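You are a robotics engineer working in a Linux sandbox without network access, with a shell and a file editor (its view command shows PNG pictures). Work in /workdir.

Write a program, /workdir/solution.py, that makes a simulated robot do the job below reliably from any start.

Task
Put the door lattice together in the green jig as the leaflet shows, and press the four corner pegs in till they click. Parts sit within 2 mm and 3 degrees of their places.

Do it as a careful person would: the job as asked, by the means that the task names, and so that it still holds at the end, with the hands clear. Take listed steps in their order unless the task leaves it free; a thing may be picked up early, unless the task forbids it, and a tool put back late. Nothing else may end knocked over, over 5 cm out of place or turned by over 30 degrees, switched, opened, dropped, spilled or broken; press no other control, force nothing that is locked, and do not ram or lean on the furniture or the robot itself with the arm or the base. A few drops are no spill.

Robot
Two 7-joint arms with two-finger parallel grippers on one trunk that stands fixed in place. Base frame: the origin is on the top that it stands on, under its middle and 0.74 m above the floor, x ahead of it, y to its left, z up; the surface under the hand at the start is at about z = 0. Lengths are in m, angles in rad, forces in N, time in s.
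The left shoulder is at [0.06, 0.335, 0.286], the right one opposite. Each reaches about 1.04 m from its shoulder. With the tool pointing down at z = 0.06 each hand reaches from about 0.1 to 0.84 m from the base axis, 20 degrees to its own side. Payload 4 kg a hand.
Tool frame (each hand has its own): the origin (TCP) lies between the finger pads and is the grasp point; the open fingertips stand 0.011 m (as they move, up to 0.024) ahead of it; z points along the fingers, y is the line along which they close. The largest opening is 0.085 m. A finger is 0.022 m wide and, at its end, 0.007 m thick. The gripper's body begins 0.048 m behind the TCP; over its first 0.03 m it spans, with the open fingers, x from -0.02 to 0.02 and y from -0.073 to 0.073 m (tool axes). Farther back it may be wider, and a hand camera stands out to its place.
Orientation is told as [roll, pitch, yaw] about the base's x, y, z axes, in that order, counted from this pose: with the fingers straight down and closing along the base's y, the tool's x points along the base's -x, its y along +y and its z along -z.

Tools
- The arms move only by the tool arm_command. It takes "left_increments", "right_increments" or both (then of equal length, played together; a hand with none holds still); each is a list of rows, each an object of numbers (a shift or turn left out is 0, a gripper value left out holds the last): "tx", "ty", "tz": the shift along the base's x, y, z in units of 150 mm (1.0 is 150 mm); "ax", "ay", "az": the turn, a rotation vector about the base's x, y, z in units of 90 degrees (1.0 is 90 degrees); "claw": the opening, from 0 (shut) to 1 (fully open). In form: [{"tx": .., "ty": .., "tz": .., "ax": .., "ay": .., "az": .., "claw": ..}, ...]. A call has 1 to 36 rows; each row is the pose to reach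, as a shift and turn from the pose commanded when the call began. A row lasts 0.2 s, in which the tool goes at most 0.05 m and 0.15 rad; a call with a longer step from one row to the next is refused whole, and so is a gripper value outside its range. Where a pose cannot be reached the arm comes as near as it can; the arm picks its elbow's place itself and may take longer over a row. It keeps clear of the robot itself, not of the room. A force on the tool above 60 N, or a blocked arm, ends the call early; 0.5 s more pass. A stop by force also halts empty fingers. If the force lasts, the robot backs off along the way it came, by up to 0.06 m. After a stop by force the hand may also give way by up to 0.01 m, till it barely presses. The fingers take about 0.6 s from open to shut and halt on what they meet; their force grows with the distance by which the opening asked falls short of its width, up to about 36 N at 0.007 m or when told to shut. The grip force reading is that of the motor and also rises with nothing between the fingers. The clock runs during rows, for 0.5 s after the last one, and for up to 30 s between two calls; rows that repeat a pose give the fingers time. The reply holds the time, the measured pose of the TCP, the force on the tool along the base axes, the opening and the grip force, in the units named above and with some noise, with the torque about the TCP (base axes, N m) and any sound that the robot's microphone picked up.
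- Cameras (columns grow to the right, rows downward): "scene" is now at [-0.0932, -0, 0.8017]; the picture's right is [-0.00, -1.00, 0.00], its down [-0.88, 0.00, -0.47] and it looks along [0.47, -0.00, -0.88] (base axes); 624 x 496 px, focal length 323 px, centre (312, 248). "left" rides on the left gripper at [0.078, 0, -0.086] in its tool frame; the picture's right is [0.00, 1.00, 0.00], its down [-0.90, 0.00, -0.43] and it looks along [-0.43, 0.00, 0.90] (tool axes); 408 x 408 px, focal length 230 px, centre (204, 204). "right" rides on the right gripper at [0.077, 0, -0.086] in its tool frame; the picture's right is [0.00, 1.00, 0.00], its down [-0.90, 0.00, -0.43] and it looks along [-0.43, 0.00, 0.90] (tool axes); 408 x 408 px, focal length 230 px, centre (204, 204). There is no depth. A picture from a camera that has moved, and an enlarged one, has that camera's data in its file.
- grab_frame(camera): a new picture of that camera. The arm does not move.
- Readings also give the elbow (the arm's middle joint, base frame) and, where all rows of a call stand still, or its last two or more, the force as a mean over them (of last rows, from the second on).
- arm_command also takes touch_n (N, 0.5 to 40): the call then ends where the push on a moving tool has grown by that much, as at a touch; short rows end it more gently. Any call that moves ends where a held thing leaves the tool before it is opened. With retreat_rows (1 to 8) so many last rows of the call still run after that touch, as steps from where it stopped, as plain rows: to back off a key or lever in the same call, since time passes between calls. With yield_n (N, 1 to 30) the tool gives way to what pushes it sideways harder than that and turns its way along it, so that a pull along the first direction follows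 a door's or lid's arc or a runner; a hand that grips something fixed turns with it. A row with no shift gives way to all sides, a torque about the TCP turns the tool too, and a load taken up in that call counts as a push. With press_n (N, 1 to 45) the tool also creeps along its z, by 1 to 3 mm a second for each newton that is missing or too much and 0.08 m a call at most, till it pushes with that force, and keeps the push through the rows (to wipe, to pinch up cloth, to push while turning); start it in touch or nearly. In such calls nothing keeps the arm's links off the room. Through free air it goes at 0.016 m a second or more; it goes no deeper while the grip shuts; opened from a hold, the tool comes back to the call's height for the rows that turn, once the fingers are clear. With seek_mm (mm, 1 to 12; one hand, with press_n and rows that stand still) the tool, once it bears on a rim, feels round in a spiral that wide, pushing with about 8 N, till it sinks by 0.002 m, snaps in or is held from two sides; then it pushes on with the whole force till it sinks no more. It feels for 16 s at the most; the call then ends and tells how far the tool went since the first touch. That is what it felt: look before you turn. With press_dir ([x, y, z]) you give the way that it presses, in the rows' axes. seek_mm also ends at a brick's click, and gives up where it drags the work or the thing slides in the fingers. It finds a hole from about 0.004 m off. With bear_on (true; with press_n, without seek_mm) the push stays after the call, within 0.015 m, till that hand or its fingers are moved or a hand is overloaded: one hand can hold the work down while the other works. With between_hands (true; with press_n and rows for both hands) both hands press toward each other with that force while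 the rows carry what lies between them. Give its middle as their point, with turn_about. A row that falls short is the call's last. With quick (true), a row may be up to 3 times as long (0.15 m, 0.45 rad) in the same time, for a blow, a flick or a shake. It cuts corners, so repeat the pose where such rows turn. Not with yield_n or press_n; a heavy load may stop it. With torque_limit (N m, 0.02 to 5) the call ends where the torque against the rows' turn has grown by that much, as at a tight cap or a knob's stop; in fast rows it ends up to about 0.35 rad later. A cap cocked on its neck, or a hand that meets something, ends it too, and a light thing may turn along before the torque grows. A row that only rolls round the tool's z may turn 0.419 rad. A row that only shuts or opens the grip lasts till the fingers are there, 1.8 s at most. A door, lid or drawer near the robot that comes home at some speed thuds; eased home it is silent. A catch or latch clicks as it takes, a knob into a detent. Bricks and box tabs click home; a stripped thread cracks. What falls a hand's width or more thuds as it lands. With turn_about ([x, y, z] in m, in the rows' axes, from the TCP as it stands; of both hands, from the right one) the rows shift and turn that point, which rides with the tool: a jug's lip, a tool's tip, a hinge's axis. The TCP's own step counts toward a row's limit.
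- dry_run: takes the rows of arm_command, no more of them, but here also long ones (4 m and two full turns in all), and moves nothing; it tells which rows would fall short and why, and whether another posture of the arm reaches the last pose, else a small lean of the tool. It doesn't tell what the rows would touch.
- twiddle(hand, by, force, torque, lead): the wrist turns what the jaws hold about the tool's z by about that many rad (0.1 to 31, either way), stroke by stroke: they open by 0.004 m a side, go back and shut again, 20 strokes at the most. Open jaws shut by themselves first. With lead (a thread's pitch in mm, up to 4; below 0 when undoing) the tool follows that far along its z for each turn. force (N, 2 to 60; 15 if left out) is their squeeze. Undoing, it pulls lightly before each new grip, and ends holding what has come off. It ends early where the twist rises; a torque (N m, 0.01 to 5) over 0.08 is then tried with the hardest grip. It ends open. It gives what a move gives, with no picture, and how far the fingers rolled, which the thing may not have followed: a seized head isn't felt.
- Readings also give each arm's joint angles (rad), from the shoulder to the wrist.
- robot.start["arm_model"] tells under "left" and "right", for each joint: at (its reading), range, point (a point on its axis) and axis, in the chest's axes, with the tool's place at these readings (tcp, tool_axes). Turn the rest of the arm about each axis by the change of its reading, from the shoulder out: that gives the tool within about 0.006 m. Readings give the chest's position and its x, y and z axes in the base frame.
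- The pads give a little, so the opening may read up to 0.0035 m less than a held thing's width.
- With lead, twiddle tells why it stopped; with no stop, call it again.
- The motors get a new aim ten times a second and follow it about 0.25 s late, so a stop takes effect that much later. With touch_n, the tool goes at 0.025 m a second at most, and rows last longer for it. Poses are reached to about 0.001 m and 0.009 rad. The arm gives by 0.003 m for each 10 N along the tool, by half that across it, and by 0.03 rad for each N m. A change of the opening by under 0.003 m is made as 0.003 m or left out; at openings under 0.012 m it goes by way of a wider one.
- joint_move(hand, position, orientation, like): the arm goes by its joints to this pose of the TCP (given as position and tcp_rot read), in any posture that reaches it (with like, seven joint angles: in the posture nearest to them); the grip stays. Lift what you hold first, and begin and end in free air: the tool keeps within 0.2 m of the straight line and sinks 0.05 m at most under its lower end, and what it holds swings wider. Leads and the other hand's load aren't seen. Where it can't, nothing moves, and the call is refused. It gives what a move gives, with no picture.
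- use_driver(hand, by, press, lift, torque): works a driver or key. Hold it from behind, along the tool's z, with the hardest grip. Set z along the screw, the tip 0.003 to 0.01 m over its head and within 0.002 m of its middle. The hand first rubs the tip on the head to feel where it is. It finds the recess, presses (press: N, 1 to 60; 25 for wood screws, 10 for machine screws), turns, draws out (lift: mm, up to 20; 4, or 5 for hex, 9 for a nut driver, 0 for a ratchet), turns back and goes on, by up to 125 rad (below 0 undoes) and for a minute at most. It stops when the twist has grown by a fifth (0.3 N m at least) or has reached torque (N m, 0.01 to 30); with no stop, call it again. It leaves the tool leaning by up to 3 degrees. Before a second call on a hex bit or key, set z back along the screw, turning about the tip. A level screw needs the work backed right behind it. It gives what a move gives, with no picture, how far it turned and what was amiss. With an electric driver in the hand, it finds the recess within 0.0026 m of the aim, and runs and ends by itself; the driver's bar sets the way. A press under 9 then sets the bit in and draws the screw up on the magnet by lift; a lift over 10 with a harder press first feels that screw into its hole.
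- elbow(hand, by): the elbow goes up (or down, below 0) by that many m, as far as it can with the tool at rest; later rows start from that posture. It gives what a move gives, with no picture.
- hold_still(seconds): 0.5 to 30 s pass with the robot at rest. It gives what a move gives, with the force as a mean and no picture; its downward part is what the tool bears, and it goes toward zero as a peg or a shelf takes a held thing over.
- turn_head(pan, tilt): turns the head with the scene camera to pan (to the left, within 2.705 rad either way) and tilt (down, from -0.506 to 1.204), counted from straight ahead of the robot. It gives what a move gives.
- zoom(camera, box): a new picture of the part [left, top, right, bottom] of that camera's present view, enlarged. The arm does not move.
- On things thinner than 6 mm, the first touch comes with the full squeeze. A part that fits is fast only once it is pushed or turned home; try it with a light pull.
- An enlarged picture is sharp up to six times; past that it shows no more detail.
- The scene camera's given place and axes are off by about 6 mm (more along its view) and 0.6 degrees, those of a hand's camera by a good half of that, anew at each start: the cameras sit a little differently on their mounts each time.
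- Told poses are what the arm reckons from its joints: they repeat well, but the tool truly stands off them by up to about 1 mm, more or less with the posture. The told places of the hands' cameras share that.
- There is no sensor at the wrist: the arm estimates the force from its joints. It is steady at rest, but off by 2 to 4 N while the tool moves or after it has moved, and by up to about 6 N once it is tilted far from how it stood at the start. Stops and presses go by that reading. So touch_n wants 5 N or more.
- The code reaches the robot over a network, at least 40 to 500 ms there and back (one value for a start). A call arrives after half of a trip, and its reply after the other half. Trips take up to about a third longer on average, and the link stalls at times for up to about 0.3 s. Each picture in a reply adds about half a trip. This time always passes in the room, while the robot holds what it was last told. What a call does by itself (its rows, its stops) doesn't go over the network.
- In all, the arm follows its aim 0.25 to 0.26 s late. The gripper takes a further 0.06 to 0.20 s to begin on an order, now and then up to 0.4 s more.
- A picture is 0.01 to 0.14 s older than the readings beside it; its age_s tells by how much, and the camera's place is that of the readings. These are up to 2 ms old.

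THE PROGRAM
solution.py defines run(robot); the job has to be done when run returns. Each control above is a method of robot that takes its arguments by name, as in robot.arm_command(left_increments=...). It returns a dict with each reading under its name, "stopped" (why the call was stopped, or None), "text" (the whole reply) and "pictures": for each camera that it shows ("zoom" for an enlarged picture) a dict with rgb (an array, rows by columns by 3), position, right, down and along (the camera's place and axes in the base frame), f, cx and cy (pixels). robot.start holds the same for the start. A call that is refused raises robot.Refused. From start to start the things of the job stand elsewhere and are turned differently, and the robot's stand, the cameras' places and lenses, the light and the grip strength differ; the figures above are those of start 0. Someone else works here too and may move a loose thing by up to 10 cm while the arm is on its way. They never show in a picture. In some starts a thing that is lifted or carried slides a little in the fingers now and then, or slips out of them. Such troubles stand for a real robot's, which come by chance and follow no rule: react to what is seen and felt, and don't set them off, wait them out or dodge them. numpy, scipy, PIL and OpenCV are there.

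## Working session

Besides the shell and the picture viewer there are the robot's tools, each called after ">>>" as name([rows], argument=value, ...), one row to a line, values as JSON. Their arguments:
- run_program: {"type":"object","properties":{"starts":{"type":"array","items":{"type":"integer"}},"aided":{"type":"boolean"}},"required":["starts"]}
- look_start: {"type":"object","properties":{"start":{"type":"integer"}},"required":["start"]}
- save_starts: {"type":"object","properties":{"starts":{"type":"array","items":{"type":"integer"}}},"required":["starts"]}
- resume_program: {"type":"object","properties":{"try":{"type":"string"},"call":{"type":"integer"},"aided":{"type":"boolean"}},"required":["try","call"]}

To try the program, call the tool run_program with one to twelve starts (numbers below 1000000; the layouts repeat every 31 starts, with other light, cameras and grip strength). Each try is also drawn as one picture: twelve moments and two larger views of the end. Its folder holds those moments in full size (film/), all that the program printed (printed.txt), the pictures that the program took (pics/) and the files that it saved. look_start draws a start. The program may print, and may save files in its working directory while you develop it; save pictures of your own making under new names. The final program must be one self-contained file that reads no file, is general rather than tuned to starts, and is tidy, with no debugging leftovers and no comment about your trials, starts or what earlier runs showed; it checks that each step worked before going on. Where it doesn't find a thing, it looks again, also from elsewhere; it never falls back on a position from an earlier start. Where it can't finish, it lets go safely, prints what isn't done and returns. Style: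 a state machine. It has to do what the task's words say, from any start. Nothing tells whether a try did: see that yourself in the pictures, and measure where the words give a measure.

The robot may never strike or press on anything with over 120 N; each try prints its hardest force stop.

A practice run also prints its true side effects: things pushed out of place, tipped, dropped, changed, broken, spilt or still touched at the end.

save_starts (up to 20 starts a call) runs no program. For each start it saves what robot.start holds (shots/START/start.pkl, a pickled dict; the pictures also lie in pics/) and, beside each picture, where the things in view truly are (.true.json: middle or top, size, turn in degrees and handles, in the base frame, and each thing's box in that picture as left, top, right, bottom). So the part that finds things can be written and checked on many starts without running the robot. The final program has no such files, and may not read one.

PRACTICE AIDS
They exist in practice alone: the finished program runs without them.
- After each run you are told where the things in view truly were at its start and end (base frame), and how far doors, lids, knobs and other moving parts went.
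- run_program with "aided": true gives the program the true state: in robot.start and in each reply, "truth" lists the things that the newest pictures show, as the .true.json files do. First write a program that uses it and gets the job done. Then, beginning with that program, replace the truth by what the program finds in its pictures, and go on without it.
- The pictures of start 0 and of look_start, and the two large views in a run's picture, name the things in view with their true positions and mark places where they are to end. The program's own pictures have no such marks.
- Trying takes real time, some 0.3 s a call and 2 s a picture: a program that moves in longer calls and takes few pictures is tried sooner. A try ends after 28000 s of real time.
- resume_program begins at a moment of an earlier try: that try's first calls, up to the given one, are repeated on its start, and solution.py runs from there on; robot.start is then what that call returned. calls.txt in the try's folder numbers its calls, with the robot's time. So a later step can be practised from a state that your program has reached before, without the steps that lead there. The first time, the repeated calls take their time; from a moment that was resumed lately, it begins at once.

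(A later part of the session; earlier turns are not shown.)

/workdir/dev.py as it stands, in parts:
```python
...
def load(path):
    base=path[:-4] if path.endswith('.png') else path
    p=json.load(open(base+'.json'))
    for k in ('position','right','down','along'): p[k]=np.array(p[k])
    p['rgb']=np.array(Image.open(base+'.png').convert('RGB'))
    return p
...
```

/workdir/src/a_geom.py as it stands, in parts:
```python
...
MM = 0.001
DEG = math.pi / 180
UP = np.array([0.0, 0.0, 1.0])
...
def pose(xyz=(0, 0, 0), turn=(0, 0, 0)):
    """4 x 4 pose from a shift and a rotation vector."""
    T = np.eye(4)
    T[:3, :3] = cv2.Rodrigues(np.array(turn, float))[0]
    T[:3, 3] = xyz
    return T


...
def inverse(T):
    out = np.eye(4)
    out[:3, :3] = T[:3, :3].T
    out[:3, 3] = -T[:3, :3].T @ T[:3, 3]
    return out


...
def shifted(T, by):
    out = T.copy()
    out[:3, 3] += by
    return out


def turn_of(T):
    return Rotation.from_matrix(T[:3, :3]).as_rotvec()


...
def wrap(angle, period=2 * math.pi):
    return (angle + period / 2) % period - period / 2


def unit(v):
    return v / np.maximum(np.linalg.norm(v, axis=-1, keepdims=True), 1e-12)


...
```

View /workdir/pics/a.png

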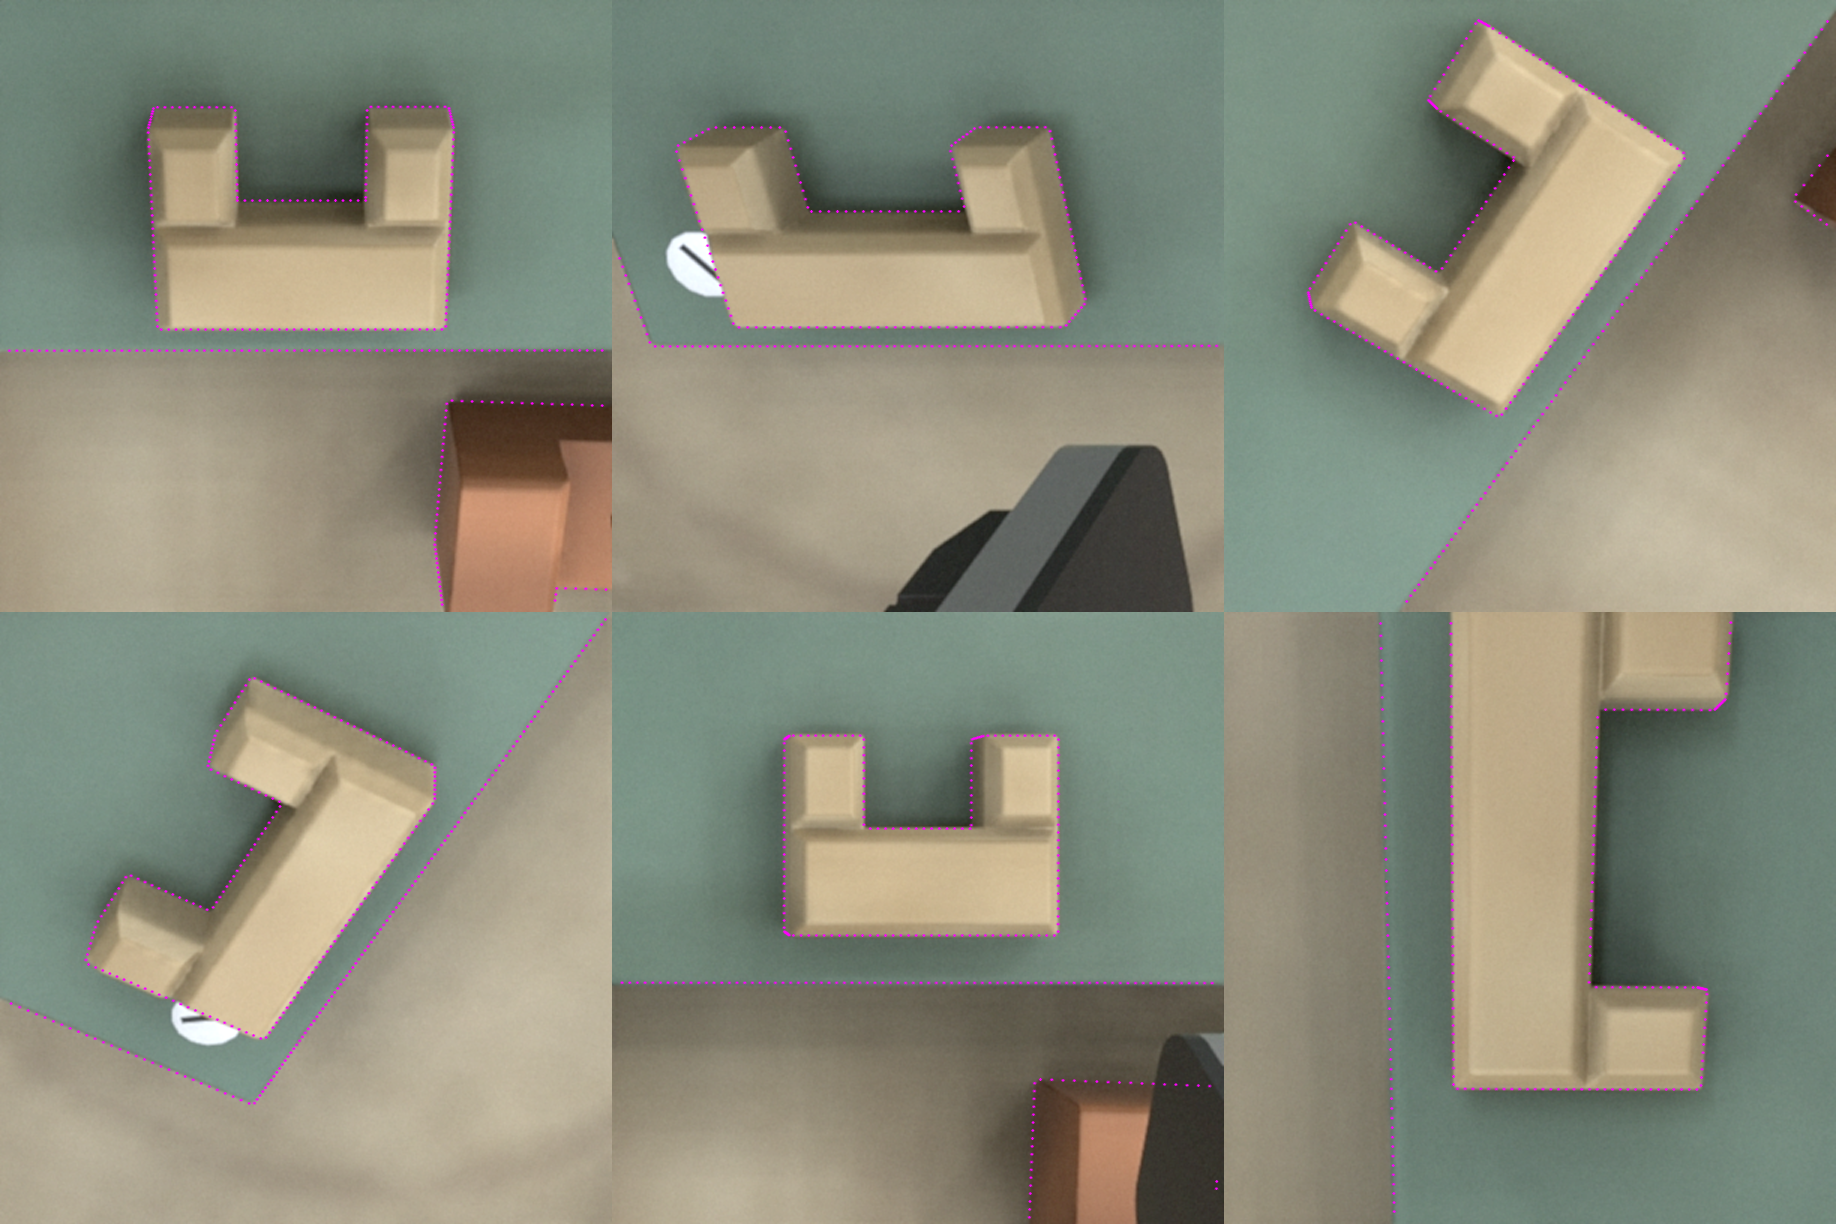

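View /workdir/pics/b.png

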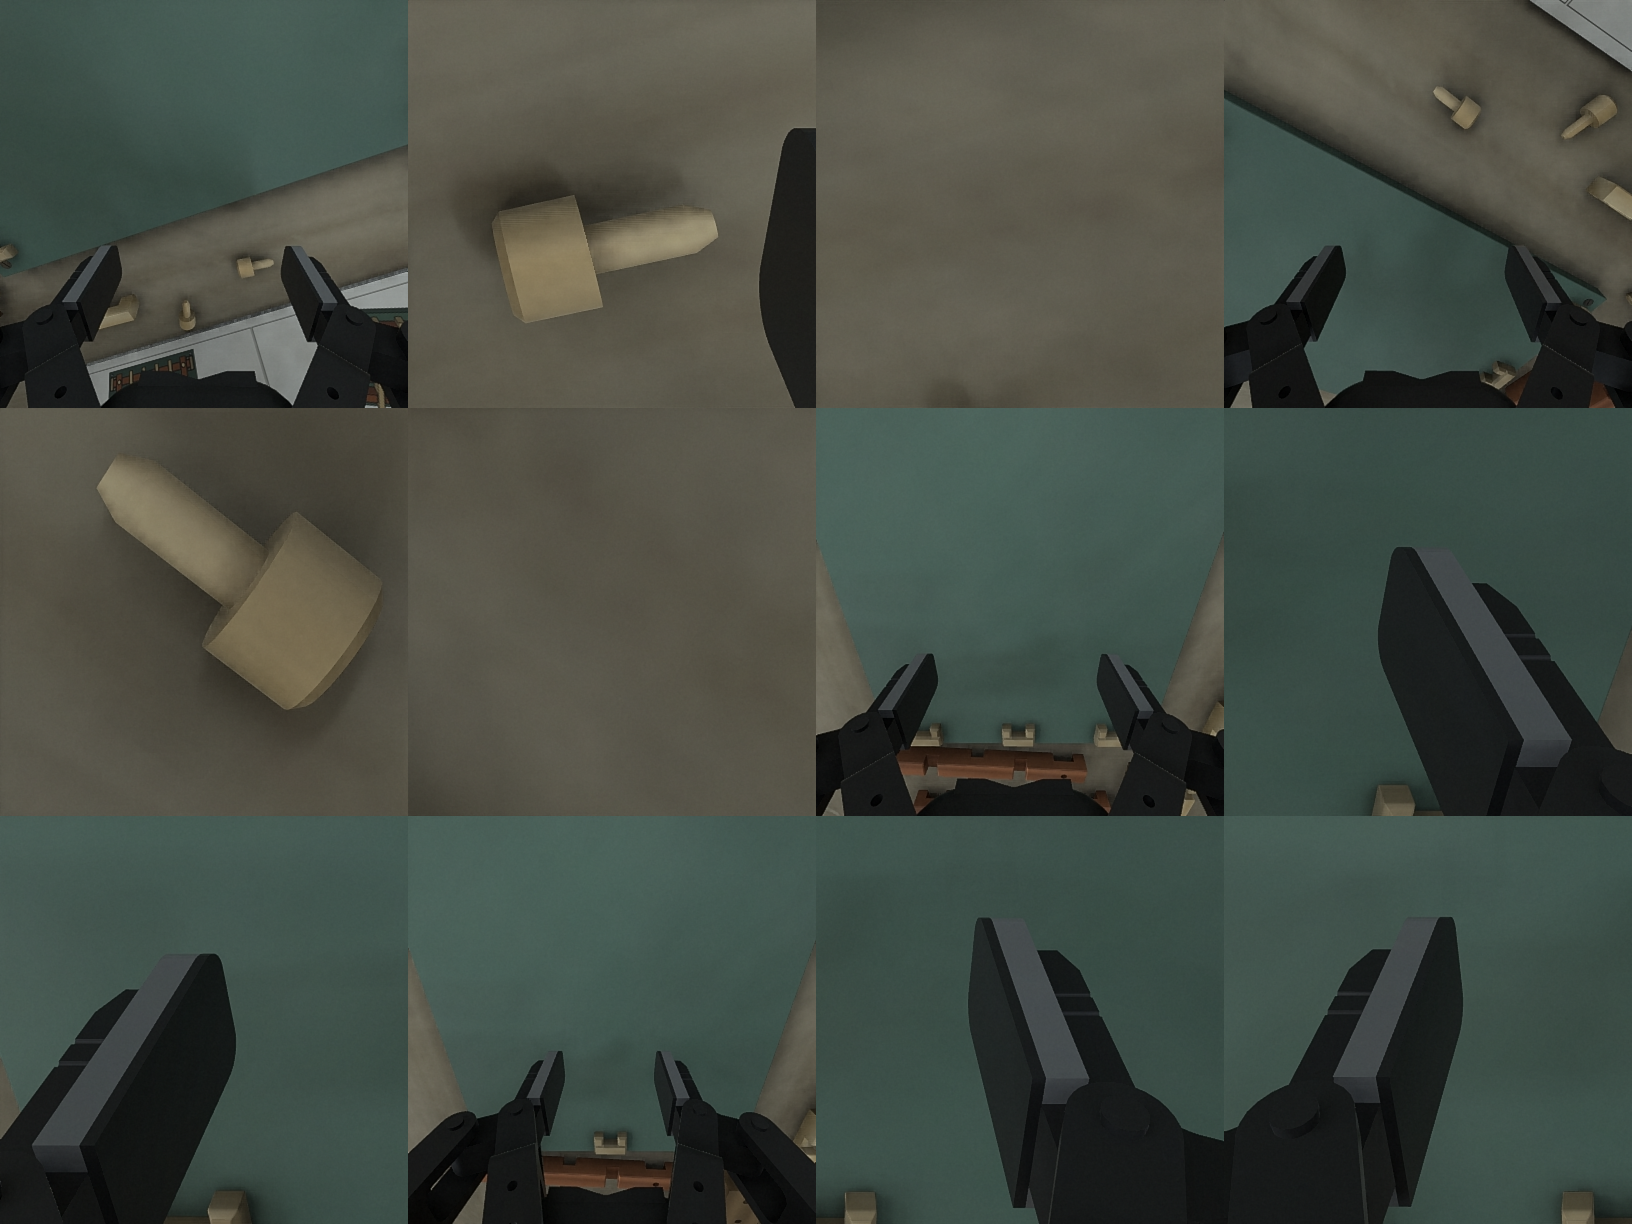

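```bash
cd /workdir && cat > src/d_arm.py <<'EOF'
# ---------------------------------------------------------------- arms

TOOL_DOWN = np.diag([-1.0, 1.0, -1.0])
FULL_GAP = 85.3 * MM
UPPER_ARM, FOREARM, WRIST_TO_TCP = 0.4208, 0.3144, 0.3095


def stance(xyz, yaw, tilt=0.0, roll=0.0):
    """A tool pose. The camera is on the side behind the yaw; a tilt above 0 raises it over the fingers."""
    T = pose(xyz)
    T[:3, :3] = Rotation.from_euler("xyz", [roll, tilt, yaw]).as_matrix() @ TOOL_DOWN
    return T


def angles_of(tool):
    """Yaw, tilt and roll of a tool pose."""
    return Rotation.from_matrix(tool[:3, :3] @ TOOL_DOWN).as_euler("xyz")[::-1]


def tip_reach(gap):
    """How far the fingertips stand ahead of the TCP at an opening."""
    return math.sqrt(0.05715 ** 2 - (gap / 2 - 0.005) ** 2) - 0.0325


def eased(count):
    t = np.arange(1, count + 1) / count
    return 0.5 * t + 0.25 * (1 - np.cos(math.pi * t))


def straight(start, goal, step, turn_step=0.11):
    """Poses on the straight way from start to goal, starting and ending gently."""
    shift, turn = goal[:3, 3] - start[:3, 3], turn_of(goal @ inverse(start))
    count = int(max(np.linalg.norm(shift) / step, np.linalg.norm(turn) / turn_step)) + 1
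    out = []
    for t in eased(count):
        T = pose(turn=turn * t) @ start
        T[:3, 3] = start[:3, 3] + shift * t
        out.append(T)
    return out


class Arm:
    """One arm: where it can reach, and its moves."""

    def __init__(self, rig, name):
        self.rig, self.name = rig, name
        self.side = 1 if name == "left" else -1
        first = rig.robot.start["arm_model"][name]["point"][0]
        self.shoulder = np.array(rig.readings["chest position"]) + [first[0], first[1], 0]

    def read(self, what):
        return self.rig.readings[f"{self.name}_{what}"]

    @property
    def tool(self):
        roll, tilt, yaw = self.read("tcp_rot")
        return stance(self.read("position"), yaw, tilt, roll)

    @property
    def gap(self):
        return self.read("finger_gap")

    def posture(self, tool):
        """With the elbow up: the wrist's distance from the shoulder, and the last three joints' angles."""
        along = tool[:3, 2]
        to_wrist = tool[:3, 3] - WRIST_TO_TCP * along - self.shoulder
        span = np.linalg.norm(to_wrist)
        normal = unit(np.cross(UP, to_wrist))
        cos = np.clip((span ** 2 + FOREARM ** 2 - UPPER_ARM ** 2) / (2 * span * FOREARM), -1, 1)
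        forearm = (cos * to_wrist + math.sqrt(1 - cos ** 2) * np.cross(normal, to_wrist)) / span
        hinge = unit(np.cross(forearm, along))
        swing = math.atan2(np.cross(normal, hinge) @ forearm, normal @ hinge)
        twist = math.atan2(np.cross(-hinge, tool[:3, 1]) @ along, -hinge @ tool[:3, 1])
        return span, swing, math.acos(np.clip(forearm @ along, -1, 1)), twist

    def strain(self, tool):
        """0 for an easy pose; it grows toward the joints' limits and is inf beyond them."""
        span, swing, bend, twist = self.posture(tool)
        spare = min((span - 0.255) / 0.05, (0.715 - span) / 0.06, (bend - 0.2) / 0.3, (1.95 - bend) / 0.3,
                    (2.0 - abs(swing)) / 0.8, (2.75 - abs(twist)) / 0.6)
        return math.inf if spare < 0 else max(0.0, 1 - spare) ** 2

    def swing(self, start, goal, step):
        """Poses from start to goal on an arc round the shoulder, turning the way that the wrist allows."""
        def polar(T):
            x, y, z = T[:3, 3] - [*self.shoulder[:2], 0]
            return np.array([math.hypot(x, y), math.atan2(y, x), z, *angles_of(T)])

        def between(a, b):
            length = max(np.linalg.norm([b[0] - a[0], (b[1] - a[1]) * max(a[0], b[0]), b[2] - a[2]]) / step,
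                         np.abs(b[3:] - a[3:]).sum() / 0.11)
            return [stance((self.shoulder[0] + r * math.cos(az), self.shoulder[1] + r * math.sin(az), z), *turns)
                    for r, az, z, *turns in a + np.outer(eased(int(length) + 1), b - a)]

        def jump(poses):
            twists = [self.posture(T)[3] for T in [start] + poses]
            return np.abs(np.diff(twists)).max()

        a, b = polar(start), polar(goal)
        b[3] = a[3] + wrap(b[3] - a[3])
        short_way = between(a, b)
        if jump(short_way) < 2.5:
            return short_way
        b[3] -= math.copysign(2 * math.pi, b[3] - a[3])
        return min(short_way, between(a, b), key=jump)

    def route(self, goal, height, step=0.035, start=None):
        """Poses that rise to the height, cross over and come down on the goal."""
        start = self.tool if start is None else start
        over_start, over_goal = (shifted(T, UP * max(0.0, height - T[2, 3])) for T in (start, goal))
        poses = straight(start, over_start, step) if over_start[2, 3] > start[2, 3] + MM else []
        poses += self.swing(over_start, over_goal, step)
        return poses + (straight(over_goal, goal, step) if over_goal[2, 3] > goal[2, 3] + MM else [])

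    def play(self, poses, gap=None, **options):
        """Move through the poses. Returns why the move was stopped, or None."""
        base = self.tool
        while poses:
            rows = []
            for T in poses[:36]:
                turn = turn_of(T @ inverse(base))
                if np.linalg.norm(turn) > 2.9:
                    break
                values = [*(T[:3, 3] - base[:3, 3]) / 0.15, *turn / (math.pi / 2)]
                rows.append(dict(zip(("tx", "ty", "tz", "ax", "ay", "az"), map(float, values))))
                if gap is not None:
                    rows[-1]["claw"] = float(np.clip(gap / FULL_GAP, 0, 1))
            stopped = self.rig.call("arm_command", **{f"{self.name}_increments": rows}, **options)["stopped"]
            if stopped:
                return stopped
            base, poses = poses[len(rows) - 1], poses[len(rows):]
        return None

    def line(self, goal, step=0.02, gap=None, **options):
        return self.play(straight(self.tool, goal, step), gap, **options)

    def grip(self, gap):
        return self.play([self.tool] * 2, gap)

    def miss(self, goal):
        """How far the tool is from a pose, counting a turn as the shift that it makes at a bar's end."""
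        tool = self.tool
        return max(np.linalg.norm(goal[:3, 3] - tool[:3, 3]), 0.1 * np.linalg.norm(turn_of(goal @ inverse(tool))))

    def settle(self, goal, within=0.25 * MM):
        for _ in range(3):
            if self.miss(goal) <= within:
                break
            self.play(straight(self.tool, goal, 0.01) + [goal])
EOF
cat > src/c_rig.py <<'EOF'
class Rig:
    def __init__(self, robot):
        self.robot = robot
        self.readings = dict(robot.start)
    def call(self, control, **arguments):
        reply = getattr(self.robot, control)(**arguments)
        self.readings.update(reply)
        return reply
EOF
cat > src/x_collect.py <<'EOF'
def run(robot):
    rig=Rig(robot); L,R=Arm(rig,'left'),Arm(rig,'right')
    def go(a,T,h=0.2):
        s=a.play(a.route(T,h,0.038)+[T]); print(a.name,np.round(T[:3,3],3),'miss %.4f'%a.miss(T),s,a.read('joint angles'),np.round(a.posture(T),2))
    park=lambda a: stance((0.10,a.side*0.70,0.28),a.side*150*DEG)
    for a in (L,R): go(a,park(a))
    rig.call('turn_head',pan=0.0,tilt=1.086)
    p=robot.grab_frame(camera='scene')['pictures']['scene']
    def pj(X):
        d=np.array(X)-p['position']; z=d@p['along']; return np.stack([p['cx']+p['f']*(d@p['right'])/z,p['cy']+p['f']*(d@p['down'])/z],-1)
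    for x0,x1 in ((0.0,0.34),(0.28,0.66)):
        for y0,y1 in ((0.22,0.68),(-0.24,0.24),(-0.68,-0.22)):
            uv=pj([(x,y,0) for x in(x0,x1) for y in(y0,y1)])
            robot.zoom(camera='scene',box=[float(v) for v in (*np.maximum(uv.min(0),0),*np.minimum(uv.max(0),[624,496]))])
    rgb=p['rgb'].astype(int); m=(rgb[...,1]>rgb[...,0]*1.2)&(rgb[...,1]>rgb[...,2])
    n,lab,st,cen=cv2.connectedComponentsWithStats(m.astype(np.uint8)); u,v=cen[1+st[1:,4].argmax()]
    d=p['along']+p['right']*(u-p['cx'])/p['f']+p['down']*(v-p['cy'])/p['f']; J=p['position']+d*(0.012-p['position'][2])/d[2]; print('jig',J)
    for a in (L,R):
        s=a.side
        for yaw,tilt,z,back in ((60,0,0.22,0.0),(150,20,0.2,0.03),(240,0,0.22,0),(100,0,0.12,-0.02)):
            y=s*yaw*DEG-s*0.7
            go(a,stance((J[0]+back*math.cos(y),J[1]+back*math.sin(y),z),y,tilt*DEG)); robot.grab_frame(camera=a.name)
        for x,y,yaw,z in ((0.34,0.33,180,0.17),(0.36,0.45,90,0.2),(0.36,0.25,170,0.3)):
            go(a,stance((x,s*y,z),s*yaw*DEG,15*DEG)); robot.grab_frame(camera=a.name)
        robot.zoom(camera=a.name,box=[0,0,204,204]); robot.zoom(camera=a.name,box=[204,0,408,204])
        go(a,park(a))
EOF
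cat src/a_geom.py src/c_rig.py src/d_arm.py src/x_collect.py > solution.py
```

```text
(no output)
```

>>> run_program(starts=[1], aided=true)

```text
start 1: the program ran to its end; ended at 91 s after 44 calls; force stops 0; side effects: none; picture: runs/006_start1/film.png
truly, at the start (base frame, m): 
truly, at the end (base frame, m): 
left [0.1  0.7  0.28] miss 0.0005 None [-1.105, 0.187, 0.438, 1.754, -0.089, 1.22, 2.091] [0.48 0.   1.21 1.99]
right [ 0.1  -0.7   0.28] miss 0.0006 None [0.644, -0.565, 1.609, 1.766, 0.572, 1.386, 1.382] [ 0.48  0.    1.21 -1.99]
jig [ 0.34031858 -0.01347169  0.012     ]
left [ 0.34  -0.013  0.22 ] miss 0.0012 None [0.546, 0.452, -0.503, 1.635, 0.244, 1.119, 1.682] [0.51 0.   1.1  1.91]
left [0.33  0.015 0.2  ] miss 0.0007 None [0.515, 0.208, -0.265, 2.093, -0.188, 0.538, 0.607] [ 0.38 -0.3   0.56  0.71]
left [ 0.34  -0.013  0.22 ] miss 0.0004 None [1.011, 0.4, 0.18, 1.649, -0.077, 1.1, -1.161] [ 0.51  0.    1.1  -1.23]
left [ 0.33  -0.031  0.12 ] miss 0.0011 None [0.691, 0.586, -0.349, 1.759, 0.26, 0.843, 0.929] [0.47 0.   0.82 1.17]
left [0.34 0.33 0.17] miss 0.0010 None [0.037, -0.016, 0.038, 2.442, 0.002, 0.457, 0.007] [ 0.27 -0.    0.45  0.  ]
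left [0.36 0.45 0.2 ] miss 0.0007 None [-0.314, 0.278, 0.347, 1.965, -0.337, 1.107, 2.407] [ 0.42 -0.25  1.07  2.3 ]
left [0.36 0.25 0.3 ] miss 0.0009 None [-0.157, -0.161, -0.372, 2.049, -0.051, 0.981, -0.021] [ 0.39  0.04  0.98 -0.13]
left [0.1  0.7  0.28] miss 0.0009 None [-1.052, 0.194, 0.506, 1.752, -0.099, 1.225, 2.107] [0.48 0.   1.21 1.99]
right [ 0.34  -0.013  0.22 ] miss 0.0242 None [3.061, -0.808, 1.644, 1.747, 0.824, 1.398, 1.164] [ 0.49  0.    1.07 -1.95]
right [ 0.33  -0.042  0.2  ] miss 0.0015 None [2.726, -0.412, 1.796, 2.168, 0.506, 0.593, 0.003] [ 0.36  0.34  0.56 -0.81]
right [ 0.34  -0.013  0.22 ] miss 0.0690 None [3.056, -0.705, 1.646, 1.922, 0.899, 1.223, -1.388] [0.49 0.   1.07 1.19]
right [0.33  0.004 0.12 ] miss 0.0961 None [3.061, -0.874, 1.541, 1.857, 0.941, 1.337, -0.602] [ 0.45  0.    0.78 -1.21]
right [ 0.34 -0.33  0.17] miss 0.0006 None [1.861, -0.728, 1.222, 2.468, 1.052, 1.023, -1.288] [ 0.27 -0.    0.45  0.  ]
right [ 0.36 -0.45  0.2 ] miss 0.0009 None [1.773, -1.37, 1.038, 1.983, 0.948, 1.768, 0.759] [ 0.42  0.25  1.07 -2.3 ]
right [ 0.36 -0.25  0.3 ] miss 0.0010 None [1.791, -0.503, 0.976, 2.082, 0.614, 1.197, -0.841] [ 0.39 -0.04  0.98  0.13]
right [ 0.1  -0.7   0.28] miss 0.0011 None [0.761, -0.97, 1.204, 1.768, 0.899, 1.751, 0.956] [ 0.48  0.    1.21 -1.99]
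```

```bash
cd /workdir; python3 -c "
import pickle
for i in range(16):
    s=pickle.load(open(f'shots/{i}/start.pkl','rb'))
    print(i,s['left_joint angles'],s['right_joint angles'],s['left_tcp_rot'],s['right_tcp_rot'])
"; cat runs/006_start1/calls.txt | head -12 | tr '\n' ';'
```

```text
0 [0.023, 0.304, -0.592, 1.426, 0.168, 1.464, 2.532] [-0.152, 0.328, -0.777, 1.569, 0.236, 1.34, 2.491] [0.0, 0.0, 0.0] [0.0, -0.002, 0.0]
1 [0.368, 0.654, -0.377, 0.941, 0.227, 1.58, 2.47] [1.939, -0.565, 1.148, 1.794, 0.511, 1.6, 2.302] [0.0, 0.0, 0.0] [-0.001, 0.0, 0.002]
2 [-0.543, 0.51, -1.012, 1.4, 0.431, 1.463, 2.688] [0.075, 0.316, -0.557, 1.398, 0.166, 1.475, 2.52] [0.0, -0.001, -0.002] [0.0, 0.0, 0.005]
3 [-0.033, 0.227, -0.527, 1.524, 0.115, 1.421, 2.642] [-0.426, 0.588, -1.11, 1.497, 0.531, 1.384, 2.424] [0.0, 0.0, 0.0] [0.0, -0.002, -0.002]
4 [-0.148, 0.351, -0.841, 1.461, 0.262, 1.445, 2.447] [-0.456, 0.469, -0.946, 1.581, 0.393, 1.293, 2.595] [0.0, -0.002, 0.0] [0.0, 0.0, 0.0]
5 [-0.094, 0.298, -0.658, 1.618, 0.188, 1.288, 2.546] [-0.593, 0.351, -1.26, 1.576, 0.335, 1.459, 2.457] [0.0, -0.002, 0.0] [0.0, 0.0, 0.001]
6 [-0.063, 0.354, -0.656, 1.684, 0.23, 1.183, 2.491] [-0.173, 0.346, -0.799, 1.621, 0.257, 1.283, 2.471] [0.0, 0.0, 0.0] [0.0, 0.0, 0.0]
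7 [0.236, 0.614, -0.494, 1.082, 0.278, 1.504, 2.473] [-0.737, 0.688, -1.484, 1.62, 0.689, 1.478, 2.342] [0.0, 0.0, 0.0] [0.0, -0.002, -0.002]
8 [0.183, 0.415, -0.527, 1.454, 0.211, 1.33, 2.417] [-0.74, 0.529, -1.389, 1.452, 0.52, 1.581, 2.525] [0.0, 0.0, 0.0] [0.0, 0.0, 0.0]
9 [-0.024, 0.278, -0.585, 1.52, 0.154, 1.389, 2.573] [-0.014, 0.405, -0.67, 1.646, 0.267, 1.185, 2.423] [0.0, 0.0, 0.0] [0.0, 0.0, 0.0]
10 [-0.051, 0.34, -0.648, 1.642, 0.215, 1.23, 2.501] [-0.431, 0.538, -1.002, 1.573, 0.466, 1.288, 2.501] [0.0, 0.0, 0.002] [0.0, -0.002, -0.001]
11 [-0.012, 0.305, -0.628, 1.438, 0.18, 1.457, 2.527] [-0.644, 0.367, -1.246, 1.759, 0.363, 1.278, 2.452] [0.0, 0.0, 0.0] [0.0, 0.0, 0.0]
12 [-0.017, 0.325, -0.649, 1.477, 0.199, 1.407, 2.503] [-0.024, 0.326, -0.668, 1.45, 0.199, 1.433, 2.491] [0.002, 0.0, -0.002] [0.003, 0.002, -0.005]
13 [-0.035, 0.272, -0.581, 1.55, 0.152, 1.365, 2.581] [-0.583, 0.367, -1.274, 1.567, 0.351, 1.468, 2.433] [0.0, 0.0, 0.0] [0.0, 0.0, 0.0]
14 [0.08, 0.337, -0.531, 1.545, 0.175, 1.306, 2.51] [-0.483, 0.469, -0.948, 1.625, 0.396, 1.253, 2.602] [-0.002, -0.002, 0.0] [0.0, 0.0, 0.002]
15 [0.211, 0.438, -0.531, 1.426, 0.223, 1.337, 2.388] [-0.744, 0.696, -1.491, 1.634, 0.7, 1.47, 2.33] [0.0, 0.0, 0.0] [0.0, -0.002, -0.005]
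1 6.8 s arm_command;2 12.5 s arm_command;3 13.7 s turn_head;4 13.9 s grab_frame;5 14.1 s zoom;6 14.4 s zoom;7 14.6 s zoom;8 14.9 s zoom;9 15.2 s zoom;10 15.4 s zoom;11 22.0 s arm_command;12 22.2 s grab_frame;
```

View /workdir/runs/006_start1/film.png

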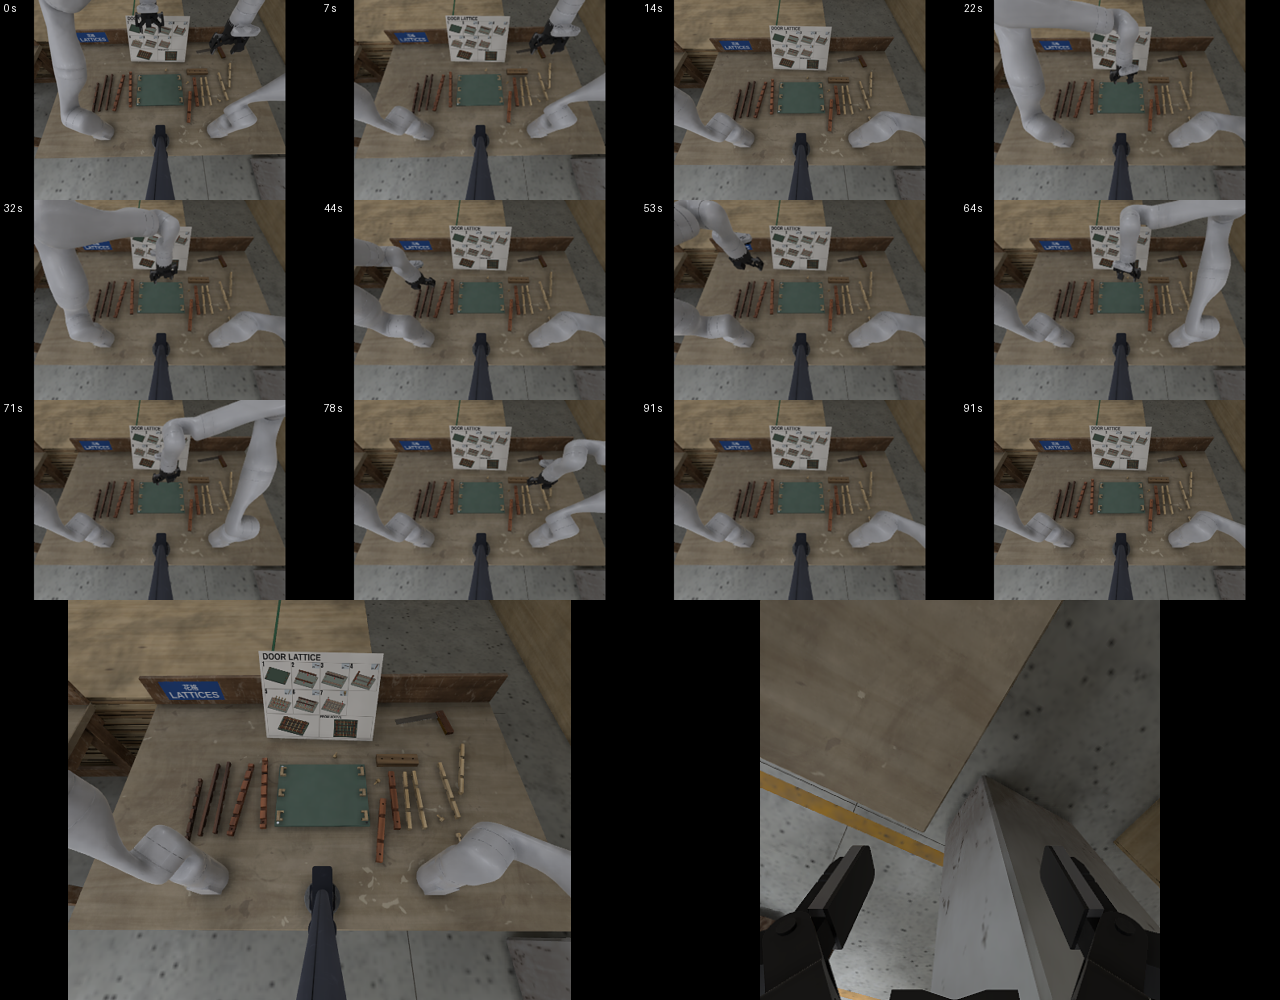

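```bash
cd /workdir && python3 - <<'EOF'
s=open('src/d_arm.py').read()
s=s.replace('''    def strain(self, tool):''','''    def joints(self, tool):
        """The seven joint angles for a pose, with the elbow up."""
        span, swing, bend, twist = self.posture(tool)
        x, y, z = tool[:3, 3] - WRIST_TO_TCP * tool[:3, 2] - self.shoulder
        lift = math.acos(np.clip((span ** 2 + UPPER_ARM ** 2 - FOREARM ** 2) / (2 * span * UPPER_ARM), -1, 1))
        fold = math.acos(np.clip((span ** 2 - UPPER_ARM ** 2 - FOREARM ** 2) / (2 * UPPER_ARM * FOREARM), -1, 1))
        return [-self.side * math.atan2(y, x), math.atan2(math.hypot(x, y), z) - lift, 0.0, fold,
                self.side * swing, bend, self.side * twist]

    def repose(self, goal):
        """Go to a pose in free air by the joints, ending with the elbow up."""
        return self.rig.call("joint_move", hand=self.name, position=[float(v) for v in goal[:3, 3]],
                             orientation=[float(v) for v in angles_of(goal)[::-1]],
                             like=self.joints(goal))["stopped"]

    def strain(self, tool):''')
open('src/d_arm.py','w').write(s)
s=open('src/x_collect.py').read()
s=s.replace("for a in (L,R): go(a,park(a))","for a in (L,R): print(a.repose(park(a)),a.read('joint angles'),np.round(a.joints(park(a)),2))").replace("np.round(a.posture(T),2)","np.round(a.joints(T),2)").replace("0.70,0.28),a.side*150","0.66,0.26),a.side*180")
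open('src/x_collect.py','w').write(s)
EOF
cat src/a_geom.py src/c_rig.py src/d_arm.py src/x_collect.py > solution.py
```

```text
(no output)
```

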